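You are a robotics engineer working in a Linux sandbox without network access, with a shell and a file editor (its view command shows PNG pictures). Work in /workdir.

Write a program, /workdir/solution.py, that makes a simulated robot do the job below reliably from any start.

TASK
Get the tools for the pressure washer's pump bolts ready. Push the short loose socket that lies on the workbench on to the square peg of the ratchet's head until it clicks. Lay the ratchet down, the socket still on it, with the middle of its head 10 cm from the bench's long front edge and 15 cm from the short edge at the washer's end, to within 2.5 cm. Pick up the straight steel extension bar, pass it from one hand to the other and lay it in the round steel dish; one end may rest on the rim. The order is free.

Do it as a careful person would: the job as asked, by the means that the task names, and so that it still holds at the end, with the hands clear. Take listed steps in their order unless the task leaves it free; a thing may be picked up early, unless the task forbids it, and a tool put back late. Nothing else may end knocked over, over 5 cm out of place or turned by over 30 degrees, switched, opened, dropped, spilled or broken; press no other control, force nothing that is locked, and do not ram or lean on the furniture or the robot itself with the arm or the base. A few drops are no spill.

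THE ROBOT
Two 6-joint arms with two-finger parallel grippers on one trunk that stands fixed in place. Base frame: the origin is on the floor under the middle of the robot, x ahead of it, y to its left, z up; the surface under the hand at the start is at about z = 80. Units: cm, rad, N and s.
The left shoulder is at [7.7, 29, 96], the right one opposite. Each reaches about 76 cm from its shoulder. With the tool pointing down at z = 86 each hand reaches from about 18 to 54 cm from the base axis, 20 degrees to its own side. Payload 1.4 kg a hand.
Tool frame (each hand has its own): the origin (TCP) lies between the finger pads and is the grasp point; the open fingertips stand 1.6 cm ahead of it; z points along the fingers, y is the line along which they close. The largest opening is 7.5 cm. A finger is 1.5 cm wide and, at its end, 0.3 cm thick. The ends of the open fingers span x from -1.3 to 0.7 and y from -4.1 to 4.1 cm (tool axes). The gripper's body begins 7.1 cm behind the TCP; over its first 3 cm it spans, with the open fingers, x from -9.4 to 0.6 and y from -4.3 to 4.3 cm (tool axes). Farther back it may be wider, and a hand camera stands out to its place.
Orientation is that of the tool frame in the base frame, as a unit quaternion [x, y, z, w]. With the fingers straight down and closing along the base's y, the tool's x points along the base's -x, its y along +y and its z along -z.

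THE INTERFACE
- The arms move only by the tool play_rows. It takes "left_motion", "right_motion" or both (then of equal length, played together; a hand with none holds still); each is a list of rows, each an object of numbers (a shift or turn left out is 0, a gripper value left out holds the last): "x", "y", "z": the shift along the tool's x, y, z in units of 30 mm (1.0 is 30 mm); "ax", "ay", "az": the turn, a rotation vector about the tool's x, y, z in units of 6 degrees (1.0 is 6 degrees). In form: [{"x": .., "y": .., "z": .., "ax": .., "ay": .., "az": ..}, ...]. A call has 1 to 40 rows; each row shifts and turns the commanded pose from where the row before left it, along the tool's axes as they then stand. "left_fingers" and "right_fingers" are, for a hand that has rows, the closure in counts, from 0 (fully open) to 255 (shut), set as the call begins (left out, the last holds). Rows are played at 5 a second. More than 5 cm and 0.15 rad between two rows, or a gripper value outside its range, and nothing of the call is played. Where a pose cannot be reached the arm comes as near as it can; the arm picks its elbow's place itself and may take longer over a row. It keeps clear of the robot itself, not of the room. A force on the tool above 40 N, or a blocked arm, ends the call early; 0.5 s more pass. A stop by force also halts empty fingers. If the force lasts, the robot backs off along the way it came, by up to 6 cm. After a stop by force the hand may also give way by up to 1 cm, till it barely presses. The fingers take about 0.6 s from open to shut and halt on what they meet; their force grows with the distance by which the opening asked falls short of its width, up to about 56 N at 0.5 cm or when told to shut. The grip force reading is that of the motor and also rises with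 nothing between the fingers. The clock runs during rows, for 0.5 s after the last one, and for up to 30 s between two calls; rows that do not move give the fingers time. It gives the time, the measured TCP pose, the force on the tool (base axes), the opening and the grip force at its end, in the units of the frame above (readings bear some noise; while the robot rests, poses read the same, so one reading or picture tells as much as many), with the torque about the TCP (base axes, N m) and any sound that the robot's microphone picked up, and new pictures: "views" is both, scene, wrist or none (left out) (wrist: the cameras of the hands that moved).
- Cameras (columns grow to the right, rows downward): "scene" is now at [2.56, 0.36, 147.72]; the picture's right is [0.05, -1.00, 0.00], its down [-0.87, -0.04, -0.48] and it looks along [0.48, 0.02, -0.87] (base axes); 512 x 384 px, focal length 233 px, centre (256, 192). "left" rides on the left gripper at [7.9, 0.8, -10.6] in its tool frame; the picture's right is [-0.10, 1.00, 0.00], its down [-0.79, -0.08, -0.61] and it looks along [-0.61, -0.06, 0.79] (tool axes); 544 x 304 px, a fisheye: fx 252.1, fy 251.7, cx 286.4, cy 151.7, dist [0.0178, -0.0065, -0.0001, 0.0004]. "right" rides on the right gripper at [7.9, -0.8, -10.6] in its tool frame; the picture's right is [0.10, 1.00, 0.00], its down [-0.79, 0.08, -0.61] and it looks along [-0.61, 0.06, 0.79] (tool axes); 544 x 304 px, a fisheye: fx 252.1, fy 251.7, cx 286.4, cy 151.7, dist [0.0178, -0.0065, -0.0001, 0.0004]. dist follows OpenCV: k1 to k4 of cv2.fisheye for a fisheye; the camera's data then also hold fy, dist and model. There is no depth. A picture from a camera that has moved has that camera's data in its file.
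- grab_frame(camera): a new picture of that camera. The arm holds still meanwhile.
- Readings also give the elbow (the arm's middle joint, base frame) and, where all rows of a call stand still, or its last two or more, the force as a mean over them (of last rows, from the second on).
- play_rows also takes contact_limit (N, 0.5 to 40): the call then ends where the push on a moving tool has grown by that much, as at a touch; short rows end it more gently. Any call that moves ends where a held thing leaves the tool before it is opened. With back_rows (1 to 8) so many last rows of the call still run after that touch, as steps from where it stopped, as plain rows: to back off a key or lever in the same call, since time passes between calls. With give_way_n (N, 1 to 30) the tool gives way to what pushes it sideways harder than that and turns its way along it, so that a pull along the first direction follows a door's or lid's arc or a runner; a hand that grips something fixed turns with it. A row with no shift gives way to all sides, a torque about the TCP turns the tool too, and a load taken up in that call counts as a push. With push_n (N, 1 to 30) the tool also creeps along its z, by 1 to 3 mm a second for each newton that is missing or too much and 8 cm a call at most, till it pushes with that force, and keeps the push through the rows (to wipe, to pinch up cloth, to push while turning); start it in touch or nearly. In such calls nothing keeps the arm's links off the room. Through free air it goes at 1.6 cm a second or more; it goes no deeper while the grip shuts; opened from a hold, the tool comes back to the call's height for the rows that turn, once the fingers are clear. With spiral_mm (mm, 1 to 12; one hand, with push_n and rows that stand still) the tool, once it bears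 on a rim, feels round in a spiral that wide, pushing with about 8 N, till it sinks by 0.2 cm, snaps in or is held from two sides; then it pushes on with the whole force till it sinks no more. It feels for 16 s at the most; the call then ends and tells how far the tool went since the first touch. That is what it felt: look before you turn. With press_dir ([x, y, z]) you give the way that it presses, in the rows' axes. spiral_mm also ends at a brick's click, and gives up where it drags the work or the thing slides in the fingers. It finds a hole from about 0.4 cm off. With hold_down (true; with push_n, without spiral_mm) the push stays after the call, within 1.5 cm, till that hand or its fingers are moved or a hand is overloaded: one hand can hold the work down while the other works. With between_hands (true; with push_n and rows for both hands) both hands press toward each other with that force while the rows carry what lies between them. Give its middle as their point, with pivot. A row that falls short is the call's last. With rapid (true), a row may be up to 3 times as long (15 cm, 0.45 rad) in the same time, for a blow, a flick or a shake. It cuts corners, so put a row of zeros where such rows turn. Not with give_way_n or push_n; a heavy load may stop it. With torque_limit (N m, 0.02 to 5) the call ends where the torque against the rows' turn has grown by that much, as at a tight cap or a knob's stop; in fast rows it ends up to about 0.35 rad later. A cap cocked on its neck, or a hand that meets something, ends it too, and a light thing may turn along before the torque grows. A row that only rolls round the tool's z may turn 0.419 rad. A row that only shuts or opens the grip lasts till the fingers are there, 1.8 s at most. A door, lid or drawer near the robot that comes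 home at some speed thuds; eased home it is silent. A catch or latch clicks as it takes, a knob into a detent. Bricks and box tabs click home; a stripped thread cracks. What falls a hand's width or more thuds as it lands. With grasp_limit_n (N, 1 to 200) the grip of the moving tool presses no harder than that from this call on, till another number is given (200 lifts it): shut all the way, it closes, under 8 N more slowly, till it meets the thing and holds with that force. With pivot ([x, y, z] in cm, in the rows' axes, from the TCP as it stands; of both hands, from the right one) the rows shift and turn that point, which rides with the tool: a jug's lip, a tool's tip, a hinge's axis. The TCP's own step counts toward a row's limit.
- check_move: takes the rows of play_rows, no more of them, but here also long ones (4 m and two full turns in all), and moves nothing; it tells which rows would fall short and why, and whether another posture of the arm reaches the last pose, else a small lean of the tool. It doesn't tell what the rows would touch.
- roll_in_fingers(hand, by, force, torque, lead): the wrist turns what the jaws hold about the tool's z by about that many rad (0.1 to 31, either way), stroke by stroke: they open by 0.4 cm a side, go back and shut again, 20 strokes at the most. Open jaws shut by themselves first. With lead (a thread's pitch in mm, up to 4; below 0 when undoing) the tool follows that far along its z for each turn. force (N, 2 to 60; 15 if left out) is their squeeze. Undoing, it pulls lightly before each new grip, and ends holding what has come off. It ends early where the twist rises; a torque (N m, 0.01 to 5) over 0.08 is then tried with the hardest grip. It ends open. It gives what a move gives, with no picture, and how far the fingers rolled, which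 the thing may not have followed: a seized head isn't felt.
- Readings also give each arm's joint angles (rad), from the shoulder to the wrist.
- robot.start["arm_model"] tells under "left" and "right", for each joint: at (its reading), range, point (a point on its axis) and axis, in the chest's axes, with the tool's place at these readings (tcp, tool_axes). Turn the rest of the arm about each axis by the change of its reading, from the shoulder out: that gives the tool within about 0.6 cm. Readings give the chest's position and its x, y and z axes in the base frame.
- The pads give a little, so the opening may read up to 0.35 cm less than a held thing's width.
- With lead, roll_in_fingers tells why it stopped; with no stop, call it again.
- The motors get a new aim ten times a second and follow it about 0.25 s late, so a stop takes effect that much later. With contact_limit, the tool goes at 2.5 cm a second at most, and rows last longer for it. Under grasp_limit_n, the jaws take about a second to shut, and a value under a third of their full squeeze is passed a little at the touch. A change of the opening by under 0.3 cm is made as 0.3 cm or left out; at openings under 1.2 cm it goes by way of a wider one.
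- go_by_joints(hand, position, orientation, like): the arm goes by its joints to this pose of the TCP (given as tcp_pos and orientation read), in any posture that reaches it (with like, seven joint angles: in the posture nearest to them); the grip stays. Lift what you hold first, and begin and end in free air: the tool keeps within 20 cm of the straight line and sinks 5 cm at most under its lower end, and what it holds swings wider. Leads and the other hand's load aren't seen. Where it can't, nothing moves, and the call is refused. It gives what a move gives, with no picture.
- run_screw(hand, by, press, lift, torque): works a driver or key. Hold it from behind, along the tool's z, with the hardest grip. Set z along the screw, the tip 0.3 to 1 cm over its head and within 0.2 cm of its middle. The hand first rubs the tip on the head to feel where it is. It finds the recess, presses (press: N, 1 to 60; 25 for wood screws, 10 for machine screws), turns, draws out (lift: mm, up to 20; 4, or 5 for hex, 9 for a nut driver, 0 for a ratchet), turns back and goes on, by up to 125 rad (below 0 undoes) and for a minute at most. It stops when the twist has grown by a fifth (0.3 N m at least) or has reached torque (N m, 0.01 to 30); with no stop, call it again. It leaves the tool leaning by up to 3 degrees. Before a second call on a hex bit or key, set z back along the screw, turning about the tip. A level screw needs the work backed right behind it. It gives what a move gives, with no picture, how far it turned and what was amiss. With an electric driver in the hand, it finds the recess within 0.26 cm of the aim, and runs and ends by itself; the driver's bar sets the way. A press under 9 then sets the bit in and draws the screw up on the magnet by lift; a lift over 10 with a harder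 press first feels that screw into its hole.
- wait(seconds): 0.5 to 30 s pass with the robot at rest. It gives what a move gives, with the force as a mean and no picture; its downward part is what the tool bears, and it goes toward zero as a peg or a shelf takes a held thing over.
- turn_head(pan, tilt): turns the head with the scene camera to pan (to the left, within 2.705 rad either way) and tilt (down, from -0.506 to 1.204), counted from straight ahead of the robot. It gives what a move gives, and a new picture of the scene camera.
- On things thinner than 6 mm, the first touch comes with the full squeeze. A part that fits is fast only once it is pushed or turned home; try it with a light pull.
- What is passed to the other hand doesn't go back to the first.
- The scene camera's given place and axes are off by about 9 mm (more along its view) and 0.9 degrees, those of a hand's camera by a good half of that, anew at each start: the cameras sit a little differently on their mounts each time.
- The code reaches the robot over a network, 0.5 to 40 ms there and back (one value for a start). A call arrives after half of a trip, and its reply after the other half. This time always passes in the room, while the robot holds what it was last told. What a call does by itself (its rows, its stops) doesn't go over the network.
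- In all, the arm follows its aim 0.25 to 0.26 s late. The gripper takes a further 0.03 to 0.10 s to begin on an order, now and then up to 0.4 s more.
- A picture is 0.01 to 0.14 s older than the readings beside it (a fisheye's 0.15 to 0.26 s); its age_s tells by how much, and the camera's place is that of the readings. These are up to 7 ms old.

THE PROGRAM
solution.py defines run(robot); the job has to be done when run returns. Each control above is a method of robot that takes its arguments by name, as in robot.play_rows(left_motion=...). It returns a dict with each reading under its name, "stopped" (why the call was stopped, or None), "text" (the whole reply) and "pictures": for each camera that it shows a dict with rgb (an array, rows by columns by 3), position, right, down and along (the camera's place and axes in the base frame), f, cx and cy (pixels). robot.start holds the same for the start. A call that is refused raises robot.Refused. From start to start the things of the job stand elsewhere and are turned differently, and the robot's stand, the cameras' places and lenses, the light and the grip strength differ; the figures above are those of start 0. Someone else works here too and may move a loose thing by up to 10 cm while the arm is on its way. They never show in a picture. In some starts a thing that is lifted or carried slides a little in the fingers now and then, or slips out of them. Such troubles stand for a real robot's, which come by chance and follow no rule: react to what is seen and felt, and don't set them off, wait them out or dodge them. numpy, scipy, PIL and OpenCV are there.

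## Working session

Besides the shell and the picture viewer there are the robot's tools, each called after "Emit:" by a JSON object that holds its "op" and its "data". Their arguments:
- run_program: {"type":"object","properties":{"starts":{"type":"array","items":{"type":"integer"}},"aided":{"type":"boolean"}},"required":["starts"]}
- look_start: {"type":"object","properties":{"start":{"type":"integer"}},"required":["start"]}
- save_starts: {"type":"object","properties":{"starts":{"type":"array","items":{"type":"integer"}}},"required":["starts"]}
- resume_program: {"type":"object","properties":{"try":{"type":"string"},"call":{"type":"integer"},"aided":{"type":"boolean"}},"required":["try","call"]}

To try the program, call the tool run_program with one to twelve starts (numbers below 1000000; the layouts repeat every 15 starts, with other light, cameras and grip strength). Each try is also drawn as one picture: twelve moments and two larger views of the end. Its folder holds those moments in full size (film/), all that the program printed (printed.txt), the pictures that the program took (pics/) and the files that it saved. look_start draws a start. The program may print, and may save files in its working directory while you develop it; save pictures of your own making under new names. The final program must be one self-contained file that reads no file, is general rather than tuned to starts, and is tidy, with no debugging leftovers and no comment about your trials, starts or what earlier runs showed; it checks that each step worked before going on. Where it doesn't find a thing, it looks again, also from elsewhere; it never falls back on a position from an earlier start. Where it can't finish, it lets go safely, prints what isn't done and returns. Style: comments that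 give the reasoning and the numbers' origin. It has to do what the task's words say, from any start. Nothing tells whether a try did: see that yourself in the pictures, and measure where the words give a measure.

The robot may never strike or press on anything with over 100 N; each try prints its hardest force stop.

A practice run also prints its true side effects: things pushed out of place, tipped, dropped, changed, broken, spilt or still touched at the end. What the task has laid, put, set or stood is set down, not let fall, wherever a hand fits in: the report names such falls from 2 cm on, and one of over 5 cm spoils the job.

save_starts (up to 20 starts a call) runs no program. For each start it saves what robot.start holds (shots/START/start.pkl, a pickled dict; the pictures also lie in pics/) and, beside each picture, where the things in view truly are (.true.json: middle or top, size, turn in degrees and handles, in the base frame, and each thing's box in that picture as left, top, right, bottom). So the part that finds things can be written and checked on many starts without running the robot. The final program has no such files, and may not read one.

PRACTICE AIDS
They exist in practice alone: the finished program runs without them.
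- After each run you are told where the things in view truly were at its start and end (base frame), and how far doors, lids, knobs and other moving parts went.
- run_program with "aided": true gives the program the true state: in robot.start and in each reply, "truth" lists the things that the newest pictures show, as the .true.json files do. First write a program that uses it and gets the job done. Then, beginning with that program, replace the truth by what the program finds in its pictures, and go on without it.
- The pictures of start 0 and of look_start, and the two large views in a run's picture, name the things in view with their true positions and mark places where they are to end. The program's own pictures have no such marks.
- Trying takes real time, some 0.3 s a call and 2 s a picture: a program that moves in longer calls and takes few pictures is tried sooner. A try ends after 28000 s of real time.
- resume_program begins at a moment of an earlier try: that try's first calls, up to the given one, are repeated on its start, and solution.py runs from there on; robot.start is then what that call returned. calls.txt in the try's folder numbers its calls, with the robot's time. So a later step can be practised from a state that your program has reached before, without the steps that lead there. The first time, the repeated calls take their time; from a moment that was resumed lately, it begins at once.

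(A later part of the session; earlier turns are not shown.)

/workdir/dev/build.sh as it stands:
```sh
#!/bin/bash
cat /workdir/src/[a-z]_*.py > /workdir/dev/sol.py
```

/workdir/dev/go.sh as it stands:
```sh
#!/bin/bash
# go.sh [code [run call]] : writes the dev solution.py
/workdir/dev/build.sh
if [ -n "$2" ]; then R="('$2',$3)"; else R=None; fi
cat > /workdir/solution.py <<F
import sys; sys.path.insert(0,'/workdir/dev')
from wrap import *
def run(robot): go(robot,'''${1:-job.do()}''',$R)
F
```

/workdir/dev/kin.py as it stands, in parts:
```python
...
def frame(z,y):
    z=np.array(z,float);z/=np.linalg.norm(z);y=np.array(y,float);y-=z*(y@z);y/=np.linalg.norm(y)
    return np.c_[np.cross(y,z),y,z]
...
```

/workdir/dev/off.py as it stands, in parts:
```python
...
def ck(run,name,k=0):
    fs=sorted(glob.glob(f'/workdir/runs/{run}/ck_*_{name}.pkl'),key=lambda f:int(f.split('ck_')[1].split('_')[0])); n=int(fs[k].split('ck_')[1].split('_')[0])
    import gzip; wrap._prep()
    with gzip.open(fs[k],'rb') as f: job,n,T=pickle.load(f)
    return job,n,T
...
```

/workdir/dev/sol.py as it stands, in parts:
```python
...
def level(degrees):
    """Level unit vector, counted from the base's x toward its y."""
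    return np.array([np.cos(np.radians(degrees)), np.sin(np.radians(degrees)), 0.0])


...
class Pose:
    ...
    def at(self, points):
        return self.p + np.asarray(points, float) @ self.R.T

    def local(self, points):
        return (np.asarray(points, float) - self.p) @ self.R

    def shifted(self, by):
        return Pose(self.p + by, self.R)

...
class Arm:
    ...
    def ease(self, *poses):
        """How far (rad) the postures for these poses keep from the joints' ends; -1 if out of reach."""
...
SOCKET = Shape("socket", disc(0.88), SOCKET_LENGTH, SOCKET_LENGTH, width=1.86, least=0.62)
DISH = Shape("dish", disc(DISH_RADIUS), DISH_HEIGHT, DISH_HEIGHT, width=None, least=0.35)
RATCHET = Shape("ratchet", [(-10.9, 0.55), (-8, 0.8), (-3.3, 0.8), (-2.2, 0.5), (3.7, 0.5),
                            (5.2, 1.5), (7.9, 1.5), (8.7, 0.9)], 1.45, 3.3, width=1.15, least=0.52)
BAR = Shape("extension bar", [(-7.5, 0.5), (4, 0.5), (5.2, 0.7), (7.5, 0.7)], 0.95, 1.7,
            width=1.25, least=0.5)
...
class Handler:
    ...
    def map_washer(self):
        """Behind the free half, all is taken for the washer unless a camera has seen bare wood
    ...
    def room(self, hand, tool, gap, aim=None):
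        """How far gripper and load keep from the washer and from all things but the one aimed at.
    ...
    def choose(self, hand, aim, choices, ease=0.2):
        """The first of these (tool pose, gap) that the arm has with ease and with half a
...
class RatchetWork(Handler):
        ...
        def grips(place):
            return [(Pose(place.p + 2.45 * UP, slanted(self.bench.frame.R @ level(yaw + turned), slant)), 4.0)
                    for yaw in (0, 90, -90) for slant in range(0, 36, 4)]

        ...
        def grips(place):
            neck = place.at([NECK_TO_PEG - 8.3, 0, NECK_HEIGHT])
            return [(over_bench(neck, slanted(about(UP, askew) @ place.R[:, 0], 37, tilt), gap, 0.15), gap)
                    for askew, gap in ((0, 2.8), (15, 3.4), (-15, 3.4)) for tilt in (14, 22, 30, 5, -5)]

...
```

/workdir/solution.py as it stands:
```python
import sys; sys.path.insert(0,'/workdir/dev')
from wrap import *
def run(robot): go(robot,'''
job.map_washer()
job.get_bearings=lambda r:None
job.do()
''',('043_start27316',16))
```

Emit:
{"op": "resume_program", "data": {"try": "043_start27316", "call": 16}}

```text
start 27316: the program ran to its end; ended at 46 s after 0 calls; force stops 0; side effects: none; picture: runs/044_start27316/film.png
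truly, at the start (base frame, cm): ratchet middle [47.8, 12.6, 81.6], turned -90.0 degrees; extension bar middle [36.9, -13.8, 80.7], turned -91.0 degrees; steel parts dish middle [54.0, -12.0, 82.1], turned -90.0 degrees; socket middle [40.0, 5.0, 81.3], turned -90.0 degrees; pump bolt middle [69.5, 18.8, 80.6], turned -138.0 degrees
truly, at the end (base frame, cm): ratchet middle [47.8, 12.6, 81.6], turned -90.0 degrees; workbench top [73.2, -42.3, 80.0], turned -90.0 degrees; extension bar middle [36.9, -13.8, 80.7], turned -91.0 degrees; steel parts dish middle [61.1, -16.8, 82.1], turned -96.0 degrees; socket middle [40.0, 5.0, 81.3], turned -90.0 degrees; spanner middle [62.5, -42.0, 80.4], turned -86.0 degrees
truly, parts that move: right washer wheel turns from 0 (shut) to 360 (open) degrees: 0 at the start, 0 to 0 on the way, 0 at the end; old pump inlet nut turns from 0 (shut) to 360 (open) degrees: -0 at the start, -0 to -0 on the way, -0 at the end
~~~~~~~~~~~~^^^^^^^^^^^^^^^^^^^^^^^
  File "/workdir/dev/sol.py", line 1850, in attempt
    if self.survives(step, round_):
       ~~~~~~~~~~~~~^^^^^^^^^^^^^^
  File "/workdir/dev/sol.py", line 1844, in survives
    except (Setback, ValueError, self.body.robot.Refused) as trouble:
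                                 ^^^^^^^^^^^^^^^^^^^^^^^
AttributeError: 'NoneType' object has no attribute 'Refused'
```

```bash
cd /workdir; grep -v "slide \[" runs/044_start27316/dev.txt | cut -c1-200
```

```text
#16 >>> look_round t 46.3
Traceback (most recent call last):
  File "/workdir/dev/sol.py", line 1842, in survives
    step(*arguments)
    ~~~~^^^^^^^^^^^^
  File "/workdir/dev/sol.py", line 1794, in ready_ratchet
    self.look_round(round_)
    ~~~~~~~~~~~~~~~^^^^^^^^
  File "/workdir/dev/wrap.py", line 96, in w
    if self.body.robot.r is not None: save(self,_n)
                                      ~~~~^^^^^^^^^
  File "/workdir/dev/wrap.py", line 83, in save
    with gzip.open(f'ck_{r.n}_{name}.pkl','wb',1) as f: pickle.dump((job,r.n,r.truth),f)
                                                        ~~~~~~~~~~~^^^^^^^^^^^^^^^^^^^^^
_pickle.PicklingError: Can't pickle <function <lambda> at 0x7f0cd0289c60>: attribute lookup <lambda> on sol failed

During handling of the above exception, another exception occurred:

Traceback (most recent call last):
  File "/workdir/dev/wrap.py", line 108, in go
    exec(code,{**vars(sol),'job':job})
    ~~~~^^^^^^^^^^^^^^^^^^^^^^^^^^^^^^
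  File "<string>", line 4, in <module>
  File "/workdir/dev/sol.py", line 1857, in do
    self.attempt(self.ready_ratchet, 6)
    ~~~~~~~~~~~~^^^^^^^^^^^^^^^^^^^^^^^
  File "/workdir/dev/sol.py", line 1850, in attempt
    if self.survives(step, round_):
       ~~~~~~~~~~~~~^^^^^^^^^^^^^^
  File "/workdir/dev/sol.py", line 1844, in survives
    except (Setback, ValueError, self.body.robot.Refused) as trouble:
                                 ^^^^^^^^^^^^^^^^^^^^^^^
AttributeError: 'NoneType' object has no attribute 'Refused'
calls 16 real time 1 cpu 2
```

```bash
cd /workdir; dev/go.sh "
job.map_washer()
Job.get_bearings=lambda s,r:None
job.do()
" 043_start27316 16
```

```text
(no output)
```

Emit:
{"op": "resume_program", "data": {"try": "043_start27316", "call": 16}}

```text
start 27316: the program ran to its end; ended at 324 s after 115 calls; force stops 0; side effects: none; picture: runs/045_start27316/film.png
truly, at the start (base frame, cm): ratchet middle [47.8, 12.6, 81.6], turned -90.0 degrees; extension bar middle [36.9, -13.8, 80.7], turned -91.0 degrees; steel parts dish middle [54.0, -12.0, 82.1], turned -90.0 degrees; socket middle [40.0, 5.0, 81.3], turned -90.0 degrees; pump bolt middle [69.5, 18.8, 80.6], turned -138.0 degrees
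truly, at the end (base frame, cm): ratchet middle [38.3, 23.8, 81.6], turned -61.0 degrees; workbench top [73.2, -42.3, 80.0], turned -90.0 degrees; extension bar middle [59.5, -16.6, 83.7], turned 118.0 degrees; steel parts dish middle [61.1, -16.8, 82.1], turned -96.0 degrees; socket middle [41.6, 16.4, 83.3], turned -60.0 degrees; spanner middle [62.5, -42.0, 80.4], turned -86.0 degrees
truly, parts that move: right washer wheel turns from 0 (shut) to 360 (open) degrees: 0 at the start, 0 to 0 on the way, 0 at the end; old pump inlet nut turns from 0 (shut) to 360 (open) degrees: -0 at the start, -0 to -0 on the way, -0 at the end; right engine lug slides from 0 (shut) to 0 (open) mm: 0 at the start, 0 to 0 on the way, 0 at the end
```

```bash
cd /workdir; grep -v "slide \[" runs/045_start27316/dev.txt | cut -c1-200
```

```text
#16 >>> look_round t 46.3
   [#17 grab_frame] taken
   [#26 grab_frame] taken
#26 stock dish [ 60.56 -18.14  80.  ] 0.0 0.51
#26 stock ratchet [48.   10.58 80.  ] -92.0 0.68
#26 stock extension bar [ 36.99 -14.7   80.  ] -5.75 0.75
#26 stock socket [40.    4.16 80.  ] 0.0 0.81
#26 >>> fit_socket_on t 76.6
#27 locate socket [40.    4.14 80.  ] 0.0 0.86 []
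   [#28 check_move] every row is in reach
#29 last look socket rise 3.0 shift [0.08 0.06 0.  ] 0.83 []
#36 grasped 1.86 [-0.11 -0.08 -0.15] []
#37 socket in hand [0.03 0.   2.26] [0.08 0.   2.26] 0.82
#37 carry right rise 1.5
#39 >>> take_ratchet t 111.0
#40 locate ratchet [48.07 10.49 80.  ] -90.88 0.74 []
   [#41 check_move] every row is in reach
#42 last look ratchet rise 3.0 shift [-0.07  0.    0.  ] 0.69 []
#46 grasped 1.16 [ 0.09 -0.11  0.16] []
#46 carry left rise 1.5
#56 set down left [ 1.23 -0.85 -0.02] [ 1.  -0.5  5.9]
#56 >>> find_head t 145.4
#60 head [40.55  0.11 82.8 ] 15.75 [(array([40.36,  0.44, 82.15]), np.float32(1.4), np.float64(15.8)), (array([40.36,  0.44, 82.15]), np.float32(1.4), np.float64(15.9))] -78.7 []
#63 socket in hand [0.08 0.   2.26] [ 0.13 -0.    2.25] 0.82
#64 landed -0.15 [40.44  0.64 82.18] lag [-0.07  0.17  0.3 ]
#67 push 10 0 0.7 [-7.5 -6.1  9.8] []
   [#68 play_rows] heard: snap
#68 push 20 0 1.4 [-8.7 -5.2 19.5] []
#69 push 1 0 1.09 [2.4 1.2 4.8] []
#73 >>> lay_ratchet t 189.2
#73 carry left rise 1.5
#83 set down left [ 0.36  0.08 -0.03] [0.9 0.1 0.6]
#87 locate ratchet [39.04 22.76 80.  ] -62.5 0.73 []
#87 laid [-0.2  -0.23 -0.  ] []
#87 >>> look_round t 214.5
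   [#89 grab_frame] taken
#89 still there dish 0.46 0.38
#89 still there ratchet 0.53 0.55
#89 still there extension bar 0.42 0.08
#89 >>> fetch_bar t 222.3
#90 locate extension bar [ 37.25 -14.75  80.  ] -6.0 0.8 []
   [#91 check_move] every row is in reach
#92 last look extension bar rise 3.0 shift [-0.02 -0.15  0.  ] 0.82 []
#100 grasped 1.1 [ 0.18 -0.37  0.26] []
#100 bar grip: slant 30.32 -5.71 [-4.81  0.01  1.79]
#100 >>> pass_bar t 247.9
#100 offer 8 32 6.0
   [#104 grab_frame] taken
#104 bar slide left 11.5 -0.81
#105 bar tip left -1.17 0.61 []
#109 both 1.13 1.1 [ 2.29 -0.13  0.79] []
#113 >>> lay_bar t 281.9
   [#114 grab_frame] taken
#114 bar slide right 9.7 -0.17
#115 bar tip right -2.0 0.66 []
#116 locate dish [ 60.38 -18.44  80.  ] 0.0 0.7 []
#116 bar tip right 1.03 0.6 []
   [#117 check_move] every row is in reach
#117 dish goal [ 56.24 -18.68  84.11] 0.68 [ 0.97  0.1  -0.23] entry [ 55.24 -18.66  90.64] 2.54
#123 set down right [0.47 0.2  0.27] [2.7 0.7 1.6]
#123 []
#127 locate dish [ 60.34 -18.54  80.  ] 0.0 0.5 []
#127 in dish 0.51 []
#128 >>> look_round t 312.4
   [#129 grab_frame] taken
#129 still there dish 0.42 0.17
#129 still there ratchet 0.53 0.8
#130 locate ratchet [39.39 22.37 80.  ] -63.0 0.73 []
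#130 laid [-0.5   0.18 -0.  ] []
#130 >>> clear_hands t 316.8
The job is done.
calls 131 real time 540 cpu 61
```

```bash
cd /workdir; cat > /tmp/t7.py <<'E'
import sys; sys.path.insert(0,'/workdir/dev')
from off import *
import copy
class Got(Exception): pass
for run in sys.argv[1:]:
    job,n,T=ck(run,'fit_socket_on'); jh,_,_=ck(run,'find_head'); jp,_,_=ck(run,'pass_bar'); jl,_,_=ck(run,'lay_ratchet'); sol.note=lambda *a:None
    P0=dict(job.places); b=job.bench; job.map_washer(); free0=job.clearance>0
    job.permitted=lambda *a:True
    def take(hand,shape,grips,ease=0.2,bearing=0):
        g,gap=job.choose(hand,shape,grips(job.places[shape]),ease); raise Got(g,job.room(hand,g,gap,shape),job.arms[hand].ease(g))
    job.take=take
    def carry(hand,goal): raise Got(goal,0,job.arms[hand].ease(goal))
    job.carry=carry; job.lift=lambda *a:None
    def move(hand,*goals,**k): raise Got(goals[-1],0,job.arms[hand].ease(goals[-1]))
    job.body.move=move
    def tr(f,*a):
        try: f(*a)
        except Got as g:
            p=b.frame.local(g.args[0].p); return '(%2.0f,%2.0f,%2.0f r%3.1f e%.1f)'%(p[0],-p[1],p[2],min(9,g.args[1]),g.args[2])
        except Setback as e: return 'FAIL'.center(20)
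    print(run,'ratchet',b.frame.local(P0[RATCHET].p))
    for r in (5,7.5,10):
      for ang in range(60,301,20):
        dish=P0[DISH].shifted(b.frame.R@level(ang)*r)
        gaps=[np.linalg.norm((P0[s].at(s.hull)-dish.p)[:,:2],axis=1).min()-7.4 for s in (SOCKET,RATCHET,BAR)]
        if min(gaps)<0.7: continue
        job.held.clear(); job.places.clear(); job.places.update(P0); job.places[DISH]=dish
        out=[tr(job.take_socket,0)]
        job.places.pop(SOCKET); job.held['right']=jh.held['right']; job.arms['right'].q=ck.q if False else jh.arms['right'].q
        out+=[tr(job.hold_socket_aside),tr(job.take_ratchet)]
        job.places.pop(RATCHET); job.held['left']=jh.held['left']
        out+=[tr(job.hold_head_ready)]
        job.held.clear(); job.places[RATCHET]=jp.places[RATCHET]
        out+=[tr(job.take_bar,'left'),tr(job.take_bar,'right')]
        job.places.pop(BAR); job.held['left']=jp.held['left']
        out+=[tr(job.offer_bar)]
        print('%4.1f %3d g%3.1f'%(r,ang,min(gaps)),' '.join(out),flush=True)
E
timeout 560 python /tmp/t7.py 043_start48513 > /tmp/o1 & timeout 560 python /tmp/t7.py 043_start318851 043_start15015 > /tmp/o2; wait; cat /tmp/o1 /tmp/o2
```

```text
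043_start48513 ratchet [ 16.09 -24.16   0.  ]
 5.0  60 g3.6 ( 8,28, 2 r4.2 e0.2) ( 6,38, 2 r0.0 e0.5) (16,22, 2 r9.0 e0.4) ( 6,22, 2 r0.0 e0.7) ( 1,46, 2 r9.0 e0.3) ( 1,46, 2 r9.0 e1.0) ( 5,31,10 r0.0 e0.6)
 5.0  80 g2.0 ( 8,28, 2 r4.2 e0.2) ( 6,38, 2 r0.0 e0.5) (16,22, 2 r9.0 e0.4) ( 6,22, 2 r0.0 e0.7) ( 1,46, 2 r9.0 e0.3) ( 1,46, 2 r9.0 e1.0) ( 5,31,10 r0.0 e0.6)
 5.0 100 g0.9 ( 8,28, 2 r4.2 e0.2) ( 6,38, 2 r0.0 e0.5) (16,22, 2 r9.0 e0.4) ( 6,22, 2 r0.0 e0.7) ( 1,46, 2 r9.0 e0.3) ( 1,46, 2 r9.0 e1.0) ( 5,31,10 r0.0 e0.6)
 5.0 260 g0.9 ( 8,28, 2 r4.2 e0.2) ( 6,38, 2 r0.0 e0.5) (16,22, 2 r9.0 e0.4) ( 6,22, 2 r0.0 e0.7) ( 1,46, 2 r9.0 e0.3) ( 1,46, 2 r9.0 e1.0) ( 5,31,10 r0.0 e0.6)
 5.0 280 g2.7 ( 8,28, 2 r4.2 e0.2) ( 6,38, 2 r0.0 e0.5) (16,22, 2 r9.0 e0.4) ( 6,22, 2 r0.0 e0.7) ( 1,46, 2 r9.0 e0.3) ( 1,46, 2 r9.0 e1.0) ( 5,31,10 r0.0 e0.6)
 5.0 300 g4.2 ( 8,28, 2 r4.2 e0.2) ( 6,38, 2 r0.0 e0.5) (16,22, 2 r9.0 e0.4) ( 6,22, 2 r0.0 e0.7) ( 1,46, 2 r9.0 e0.3) ( 1,46, 2 r9.0 e1.0) ( 5,31,10 r0.0 e0.6)
 7.5  60 g3.2 ( 8,28, 2 r4.2 e0.2) ( 6,38, 2 r0.0 e0.5) (16,22, 2 r9.0 e0.4) ( 6,22, 2 r0.0 e0.7) ( 1,46, 2 r9.0 e0.3) ( 1,46, 2 r9.0 e1.0) ( 5,31,10 r0.0 e0.6)
 7.5  80 g0.7 ( 8,28, 2 r4.2 e0.2) ( 6,38, 2 r0.0 e0.5) (16,22, 2 r8.0 e0.4) ( 6,22, 2 r0.0 e0.7) ( 1,46, 2 r9.0 e0.3) ( 1,46, 2 r9.0 e1.0) ( 5,31,10 r0.0 e0.6)
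 7.5 260 g1.4 ( 8,28, 2 r4.2 e0.2) ( 6,38, 2 r0.0 e0.5) (16,22, 2 r9.0 e0.4) ( 6,22, 2 r0.0 e0.7) ( 1,46, 2 r9.0 e0.3) ( 1,46, 2 r9.0 e1.0) ( 5,31,10 r0.0 e0.6)
 7.5 280 g3.8 ( 8,28, 2 r4.2 e0.2) ( 6,38, 2 r0.0 e0.5) (16,22, 2 r9.0 e0.4) ( 6,22, 2 r0.0 e0.7) ( 1,46, 2 r9.0 e0.3) ( 1,46, 2 r9.0 e1.0) ( 5,31,10 r0.0 e0.6)
 7.5 300 g5.8 ( 8,28, 2 r4.2 e0.2) ( 6,38, 2 r0.0 e0.5) (16,22, 2 r9.0 e0.4) ( 6,22, 2 r0.0 e0.7) ( 1,46, 2 r9.0 e0.3) ( 1,46, 2 r9.0 e1.0) ( 5,31,10 r0.0 e0.6)
10.0  60 g3.3 ( 8,28, 2 r4.2 e0.2) ( 6,38, 2 r0.0 e0.5) (16,22, 2 r8.7 e0.4) ( 6,22, 2 r0.0 e0.7) ( 1,46, 2 r9.0 e0.3) ( 1,46, 2 r9.0 e1.0) ( 5,31,10 r0.0 e0.6)
10.0 260 g2.5 ( 8,28, 2 r4.2 e0.2) ( 6,38, 2 r0.0 e0.5) (16,22, 2 r9.0 e0.4) ( 6,22, 2 r0.0 e0.7) ( 1,46, 2 r9.0 e0.3) ( 1,46, 2 r9.0 e1.0) ( 5,31,10 r0.0 e0.6)
10.0 280 g5.3 ( 8,28, 2 r4.2 e0.2) ( 6,38, 2 r0.0 e0.5) (16,22, 2 r9.0 e0.4) ( 6,22, 2 r0.0 e0.7) ( 1,46, 2 r9.0 e0.3) ( 1,46, 2 r9.0 e1.0) ( 5,31,10 r0.0 e0.6)
10.0 300 g7.7 ( 8,28, 2 r4.2 e0.2) ( 6,38, 2 r0.0 e0.5) (16,22, 2 r9.0 e0.4) ( 6,22, 2 r0.0 e0.7) ( 1,46, 2 r9.0 e0.3) ( 1,46, 2 r9.0 e1.0) ( 5,31,10 r0.0 e0.6)
043_start318851 ratchet [ 12.02 -24.66   0.  ]
 5.0  60 g5.6 ( 8,28, 2 r0.8 e0.3) ( 5,37, 2 r0.0 e0.6) (12,23, 2 r9.0 e0.7) ( 6,22, 2 r0.0 e0.9) ( 1,46, 2 r9.0 e0.3) ( 1,46, 2 r9.0 e1.0) ( 8,27, 8 r0.0 e0.7)
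 5.0  80 g4.5 ( 8,28, 2 r0.8 e0.3) ( 5,37, 2 r0.0 e0.6) (12,23, 2 r9.0 e0.7) ( 6,22, 2 r0.0 e0.9) ( 1,46, 2 r9.0 e0.3) ( 1,46, 2 r9.0 e1.0) ( 8,27, 8 r0.0 e0.7)
 5.0 100 g3.1 ( 8,28, 2 r0.8 e0.3) ( 5,37, 2 r0.0 e0.6) (12,23, 2 r9.0 e0.7) ( 6,22, 2 r0.0 e0.9) ( 1,46, 2 r9.0 e0.3) ( 1,46, 2 r9.0 e1.0) ( 8,27, 8 r0.0 e0.7)
 5.0 120 g1.5 ( 8,28, 2 r0.8 e0.3) ( 5,37, 2 r0.0 e0.6) (12,23, 2 r9.0 e0.7) ( 6,22, 2 r0.0 e0.9) ( 1,46, 2 r9.0 e0.3) ( 1,46, 2 r9.0 e1.0) ( 8,31, 8 r0.0 e0.6)
 5.0 260 g1.0 ( 8,28, 2 r0.8 e0.3) ( 5,37, 2 r0.0 e0.6) (12,23, 2 r9.0 e0.7) ( 6,22, 2 r0.0 e0.9) ( 1,46, 2 r9.0 e0.3) ( 1,46, 2 r9.0 e1.0) ( 5,27, 8 r0.0 e0.8)
 5.0 280 g2.7 ( 8,28, 2 r0.8 e0.3) ( 5,37, 2 r0.0 e0.6) (12,23, 2 r9.0 e0.7) ( 6,22, 2 r0.0 e0.9) ( 1,46, 2 r9.0 e0.3) ( 1,46, 2 r9.0 e1.0) ( 8,27, 8 r0.0 e0.7)
 5.0 300 g4.3 ( 8,28, 2 r0.8 e0.3) ( 5,37, 2 r0.0 e0.6) (12,23, 2 r9.0 e0.7) ( 6,22, 2 r0.0 e0.9) ( 1,46, 2 r9.0 e0.3) ( 1,46, 2 r9.0 e1.0) ( 8,27, 8 r0.0 e0.7)
 7.5  60 g6.4 ( 8,28, 2 r0.8 e0.3) ( 5,37, 2 r0.0 e0.6) (12,23, 2 r9.0 e0.7) ( 6,22, 2 r0.0 e0.9) ( 1,46, 2 r9.0 e0.3) ( 1,46, 2 r9.0 e1.0) ( 8,27, 8 r0.0 e0.7)
 7.5  80 g3.8 ( 8,28, 2 r0.8 e0.3) ( 5,37, 2 r0.0 e0.6) (12,23, 2 r9.0 e0.7) ( 6,22, 2 r0.0 e0.9) ( 1,46, 2 r9.0 e0.3) ( 1,46, 2 r9.0 e1.0) ( 8,27, 8 r0.0 e0.7)
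 7.5 100 g1.5 ( 8,28, 2 r0.8 e0.3) ( 5,37, 2 r0.0 e0.6) (12,23, 2 r8.0 e0.7) ( 6,22, 2 r0.0 e0.9) ( 1,46, 2 r9.0 e0.3) ( 1,46, 2 r9.0 e1.0) ( 8,27, 8 r0.0 e0.7)
 7.5 260 g1.5 ( 8,28, 2 r0.8 e0.3) ( 5,37, 2 r0.0 e0.6) (12,23, 2 r9.0 e0.7) ( 6,22, 2 r0.0 e0.9) ( 1,46, 2 r9.0 e0.3) ( 1,46, 2 r9.0 e1.0) ( 5,27, 8 r0.0 e0.8)
 7.5 280 g3.8 ( 8,28, 2 r0.8 e0.3) ( 5,37, 2 r0.0 e0.6) (12,23, 2 r9.0 e0.7) ( 6,22, 2 r0.0 e0.9) ( 1,46, 2 r9.0 e0.3) ( 1,46, 2 r9.0 e1.0) ( 8,27, 8 r0.0 e0.7)
 7.5 300 g5.9 ( 8,28, 2 r0.8 e0.3) ( 5,37, 2 r0.0 e0.6) (12,23, 2 r9.0 e0.7) ( 6,22, 2 r0.0 e0.9) ( 1,46, 2 r9.0 e0.3) ( 1,46, 2 r9.0 e1.0) ( 8,27, 8 r0.0 e0.7)
10.0  60 g6.9 ( 8,28, 2 r0.8 e0.3) ( 5,37, 2 r0.0 e0.6) (12,23, 2 r9.0 e0.7) ( 6,22, 2 r0.0 e0.9) ( 1,46, 2 r9.0 e0.3) ( 1,46, 2 r9.0 e1.0) ( 8,27, 8 r0.0 e0.7)
10.0  80 g3.5 ( 8,28, 2 r0.8 e0.3) ( 5,37, 2 r0.0 e0.6) (12,23, 2 r7.8 e0.7) ( 6,22, 2 r0.0 e0.9) ( 1,46, 2 r9.0 e0.3) ( 1,46, 2 r9.0 e1.0) ( 8,27, 8 r0.0 e0.7)
10.0 260 g2.6 ( 8,28, 2 r0.8 e0.3) ( 5,37, 2 r0.0 e0.6) (12,23, 2 r9.0 e0.7) ( 6,22, 2 r0.0 e0.9) ( 1,46, 2 r9.0 e0.3) ( 1,46, 2 r9.0 e1.0) ( 8,27, 8 r0.0 e0.7)
10.0 280 g5.3 ( 8,28, 2 r0.8 e0.3) ( 5,37, 2 r0.0 e0.6) (12,23, 2 r9.0 e0.7) ( 6,22, 2 r0.0 e0.9) ( 1,46, 2 r9.0 e0.3) ( 1,46, 2 r9.0 e1.0) ( 8,27, 8 r0.0 e0.7)
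10.0 300 g7.7 ( 8,28, 2 r0.8 e0.3) ( 5,37, 2 r0.0 e0.6) (12,23, 2 r9.0 e0.7) ( 6,22, 2 r0.0 e0.9) ( 1,46, 2 r9.0 e0.3) ( 1,46, 2 r9.0 e1.0) ( 8,27, 8 r0.0 e0.7)
043_start15015 ratchet [ 19.65 -21.18   0.  ]
 5.0  60 g3.9 ( 8,27, 2 r6.6 e0.4) ( 7,37, 2 r0.0 e0.7) (19,19, 2 r4.6 e0.7) ( 6,22, 2 r0.0 e1.0) ( 1,46, 2 r9.0 e0.3) ( 1,46, 2 r9.0 e1.1) ( 8,27, 9 r0.0 e0.7)
 5.0  80 g2.8 ( 8,27, 2 r6.5 e0.4) ( 7,37, 2 r0.0 e0.7) (19,19, 2 r4.6 e0.7) ( 6,22, 2 r0.0 e1.0) ( 1,46, 2 r9.0 e0.3) ( 1,46, 2 r9.0 e1.1) ( 8,27, 9 r0.0 e0.7)
 5.0 100 g2.5 ( 8,27, 2 r6.0 e0.4) ( 7,37, 2 r0.0 e0.7) (19,19, 2 r4.6 e0.7) ( 6,22, 2 r0.0 e1.0) ( 1,46, 2 r9.0 e0.3) ( 1,46, 2 r9.0 e1.1) ( 8,27, 9 r0.0 e0.7)
 5.0 120 g1.4 ( 8,27, 2 r6.0 e0.4) ( 7,37, 2 r0.0 e0.7) (19,19, 2 r4.6 e0.7) ( 6,22, 2 r0.0 e1.0) ( 1,46, 2 r9.0 e0.3) ( 1,46, 2 r9.0 e1.1) ( 8,31, 9 r0.0 e0.6)
 5.0 260 g1.0 ( 8,27, 2 r6.6 e0.4) ( 7,37, 2 r0.0 e0.7) (19,19, 2 r4.6 e0.7) ( 6,22, 2 r0.0 e1.0) ( 1,46, 2 r9.0 e0.3) ( 1,46, 2 r9.0 e1.1) ( 5,27, 9 r0.0 e0.8)
 5.0 280 g2.7 ( 8,27, 2 r6.6 e0.4) ( 7,37, 2 r0.0 e0.7) (19,19, 2 r4.6 e0.7) ( 6,22, 2 r0.0 e1.0) ( 1,46, 2 r9.0 e0.3) ( 1,46, 2 r9.0 e1.1) ( 8,27, 9 r0.0 e0.7)
 5.0 300 g4.3 ( 8,27, 2 r6.6 e0.4) ( 7,37, 2 r0.0 e0.7) (19,19, 2 r4.6 e0.7) ( 6,22, 2 r0.0 e1.0) ( 1,46, 2 r9.0 e0.3) ( 1,46, 2 r9.0 e1.1) ( 8,27, 9 r0.0 e0.7)
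 7.5  60 g2.6 ( 8,27, 2 r6.6 e0.4) ( 7,37, 2 r0.0 e0.7) (19,19, 2 r4.6 e0.7) ( 6,22, 2 r0.0 e1.0) ( 1,46, 2 r9.0 e0.3) ( 1,46, 2 r9.0 e1.1) ( 8,27, 9 r0.0 e0.7)
 7.5 120 g0.9 ( 8,27, 2 r3.7 e0.4) ( 7,37, 2 r0.0 e0.7) (19,19, 2 r4.6 e0.7) ( 6,22, 2 r0.0 e1.0) ( 1,46, 2 r9.0 e0.3) ( 1,46, 2 r9.0 e1.1) ( 8,31, 9 r0.0 e0.6)
 7.5 260 g1.5 ( 8,27, 2 r6.6 e0.4) ( 7,37, 2 r0.0 e0.7) (19,19, 2 r4.6 e0.7) ( 6,22, 2 r0.0 e1.0) ( 1,46, 2 r9.0 e0.3) ( 1,46, 2 r9.0 e1.1) ( 5,27, 9 r0.0 e0.8)
 7.5 280 g3.9 ( 8,27, 2 r6.6 e0.4) ( 7,37, 2 r0.0 e0.7) (19,19, 2 r4.6 e0.7) ( 6,22, 2 r0.0 e1.0) ( 1,46, 2 r9.0 e0.3) ( 1,46, 2 r9.0 e1.1) ( 8,27, 9 r0.0 e0.7)
 7.5 300 g5.9 ( 8,27, 2 r6.6 e0.4) ( 7,37, 2 r0.0 e0.7) (19,19, 2 r4.6 e0.7) ( 6,22, 2 r0.0 e1.0) ( 1,46, 2 r9.0 e0.3) ( 1,46, 2 r9.0 e1.1) ( 8,27, 9 r0.0 e0.7)
10.0  60 g1.8 ( 8,27, 2 r6.6 e0.4) ( 7,37, 2 r0.0 e0.7) (19,19, 2 r4.6 e0.7) ( 6,22, 2 r0.0 e1.0) ( 1,46, 2 r9.0 e0.3) ( 1,46, 2 r9.0 e1.1) ( 8,27, 9 r0.0 e0.7)
10.0 140 g0.8 ( 8,27, 2 r1.4 e0.4) ( 5,26, 2 r0.0 e0.5) (19,19, 2 r4.6 e0.7) ( 6,19, 2 r0.0 e1.0) ( 1,46, 2 r6.8 e0.3) ( 1,46, 2 r6.6 e1.1) ( 5,31, 9 r0.0 e0.7)
10.0 260 g2.6 ( 8,27, 2 r6.6 e0.4) ( 7,37, 2 r0.0 e0.7) (19,19, 2 r4.6 e0.7) ( 6,22, 2 r0.0 e1.0) ( 1,46, 2 r9.0 e0.3) ( 1,46, 2 r9.0 e1.1) ( 8,27, 9 r0.0 e0.7)
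10.0 280 g5.4 ( 8,27, 2 r6.6 e0.4) ( 7,37, 2 r0.0 e0.7) (19,19, 2 r4.6 e0.7) ( 6,22, 2 r0.0 e1.0) ( 1,46, 2 r9.0 e0.3) ( 1,46, 2 r9.0 e1.1) ( 8,27, 9 r0.0 e0.7)
10.0 300 g7.8 ( 8,27, 2 r6.6 e0.4) ( 7,37, 2 r0.0 e0.7) (19,19, 2 r4.6 e0.7) ( 6,22, 2 r0.0 e1.0) ( 1,46, 2 r9.0 e0.3) ( 1,46, 2 r9.0 e1.1) ( 8,27, 9 r0.0 e0.7)
```

```bash
cd /workdir && ls && cat dev/final.py && cat dev/go.sh && wc -l src/* && cat solution.py
```

```text
dev
old
pics
runs
shots
solution.py
src
start0
"""Builds the final file from src/: strips the note(...) statements, adds the head and run()."""
import ast, glob, sys
src = ''.join(open(f).read() for f in sorted(glob.glob('/workdir/src/[a-z]_*.py')))
drop = set()
for n in ast.walk(ast.parse(src)):
    if isinstance(n, ast.Expr) and isinstance(n.value, ast.Call) and getattr(n.value.func, 'id', '') == 'note':
        drop |= set(range(n.lineno, n.end_lineno + 1))
body = ''.join(l for i, l in enumerate(src.splitlines(True), 1) if i not in drop)
out = open('/workdir/src/head.txt').read() + body + '\n\ndef run(robot):\n    Job(robot).do()\n'
tree = ast.parse(out)
open(sys.argv[1], 'w').write(out)
names = [n.id for n in ast.walk(tree) if isinstance(n, ast.Name) and isinstance(n.ctx, ast.Load)]
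attrs = [n.attr for n in ast.walk(tree) if isinstance(n, ast.Attribute) and isinstance(n.ctx, ast.Load)]
assert 'note' not in names and 'truth' not in names
for n in ast.walk(tree):
    if isinstance(n, (ast.FunctionDef, ast.ClassDef)) and n.name not in names + attrs and not n.name.startswith('__'):
        print('unused def', n.name)
    if isinstance(n, ast.Attribute) and isinstance(n.ctx, ast.Store) and n.attr not in attrs:
        print('unused attr', n.attr)
    if isinstance(n, ast.Name) and isinstance(n.ctx, ast.Store) and n.id not in names + attrs and n.id != '_':
        print('unused name', n.id)
    if isinstance(n, ast.FunctionDef):
        used = {m.id for m in ast.walk(n) if isinstance(m, ast.Name) and isinstance(m.ctx, ast.Load)}
        made = {m.id for m in ast.walk(n) if isinstance(m, ast.Name) and isinstance(m.ctx, ast.Store)}
        for v in (made | {a.arg for a in n.args.args}) - used - {'_', 'self'}:
            print('unused local', n.name, v)
print(len(out.splitlines()), 'lines; over 110:', [i for i, l in enumerate(out.splitlines(), 1) if len(l) > 110])
#!/bin/bash
# go.sh [code [run call]] : writes the dev solution.py
/workdir/dev/build.sh
if [ -n "$2" ]; then R="('$2',$3)"; else R=None; fi
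cat > /workdir/solution.py <<F
import sys; sys.path.insert(0,'/workdir/dev')
from wrap import *
def run(robot): go(robot,'''${1:-job.do()}''',$R)
F
  187 src/a_geometry.py
  384 src/b_survey.py
  293 src/c_things.py
  201 src/d_motion.py
  339 src/e_handling.py
  463 src/f_job.py
   13 src/head.txt
 1880 total
import sys; sys.path.insert(0,'/workdir/dev')
from wrap import *
def run(robot): go(robot,'''
job.map_washer()
Job.get_bearings=lambda s,r:None
job.do()
''',('043_start27316',16))
```

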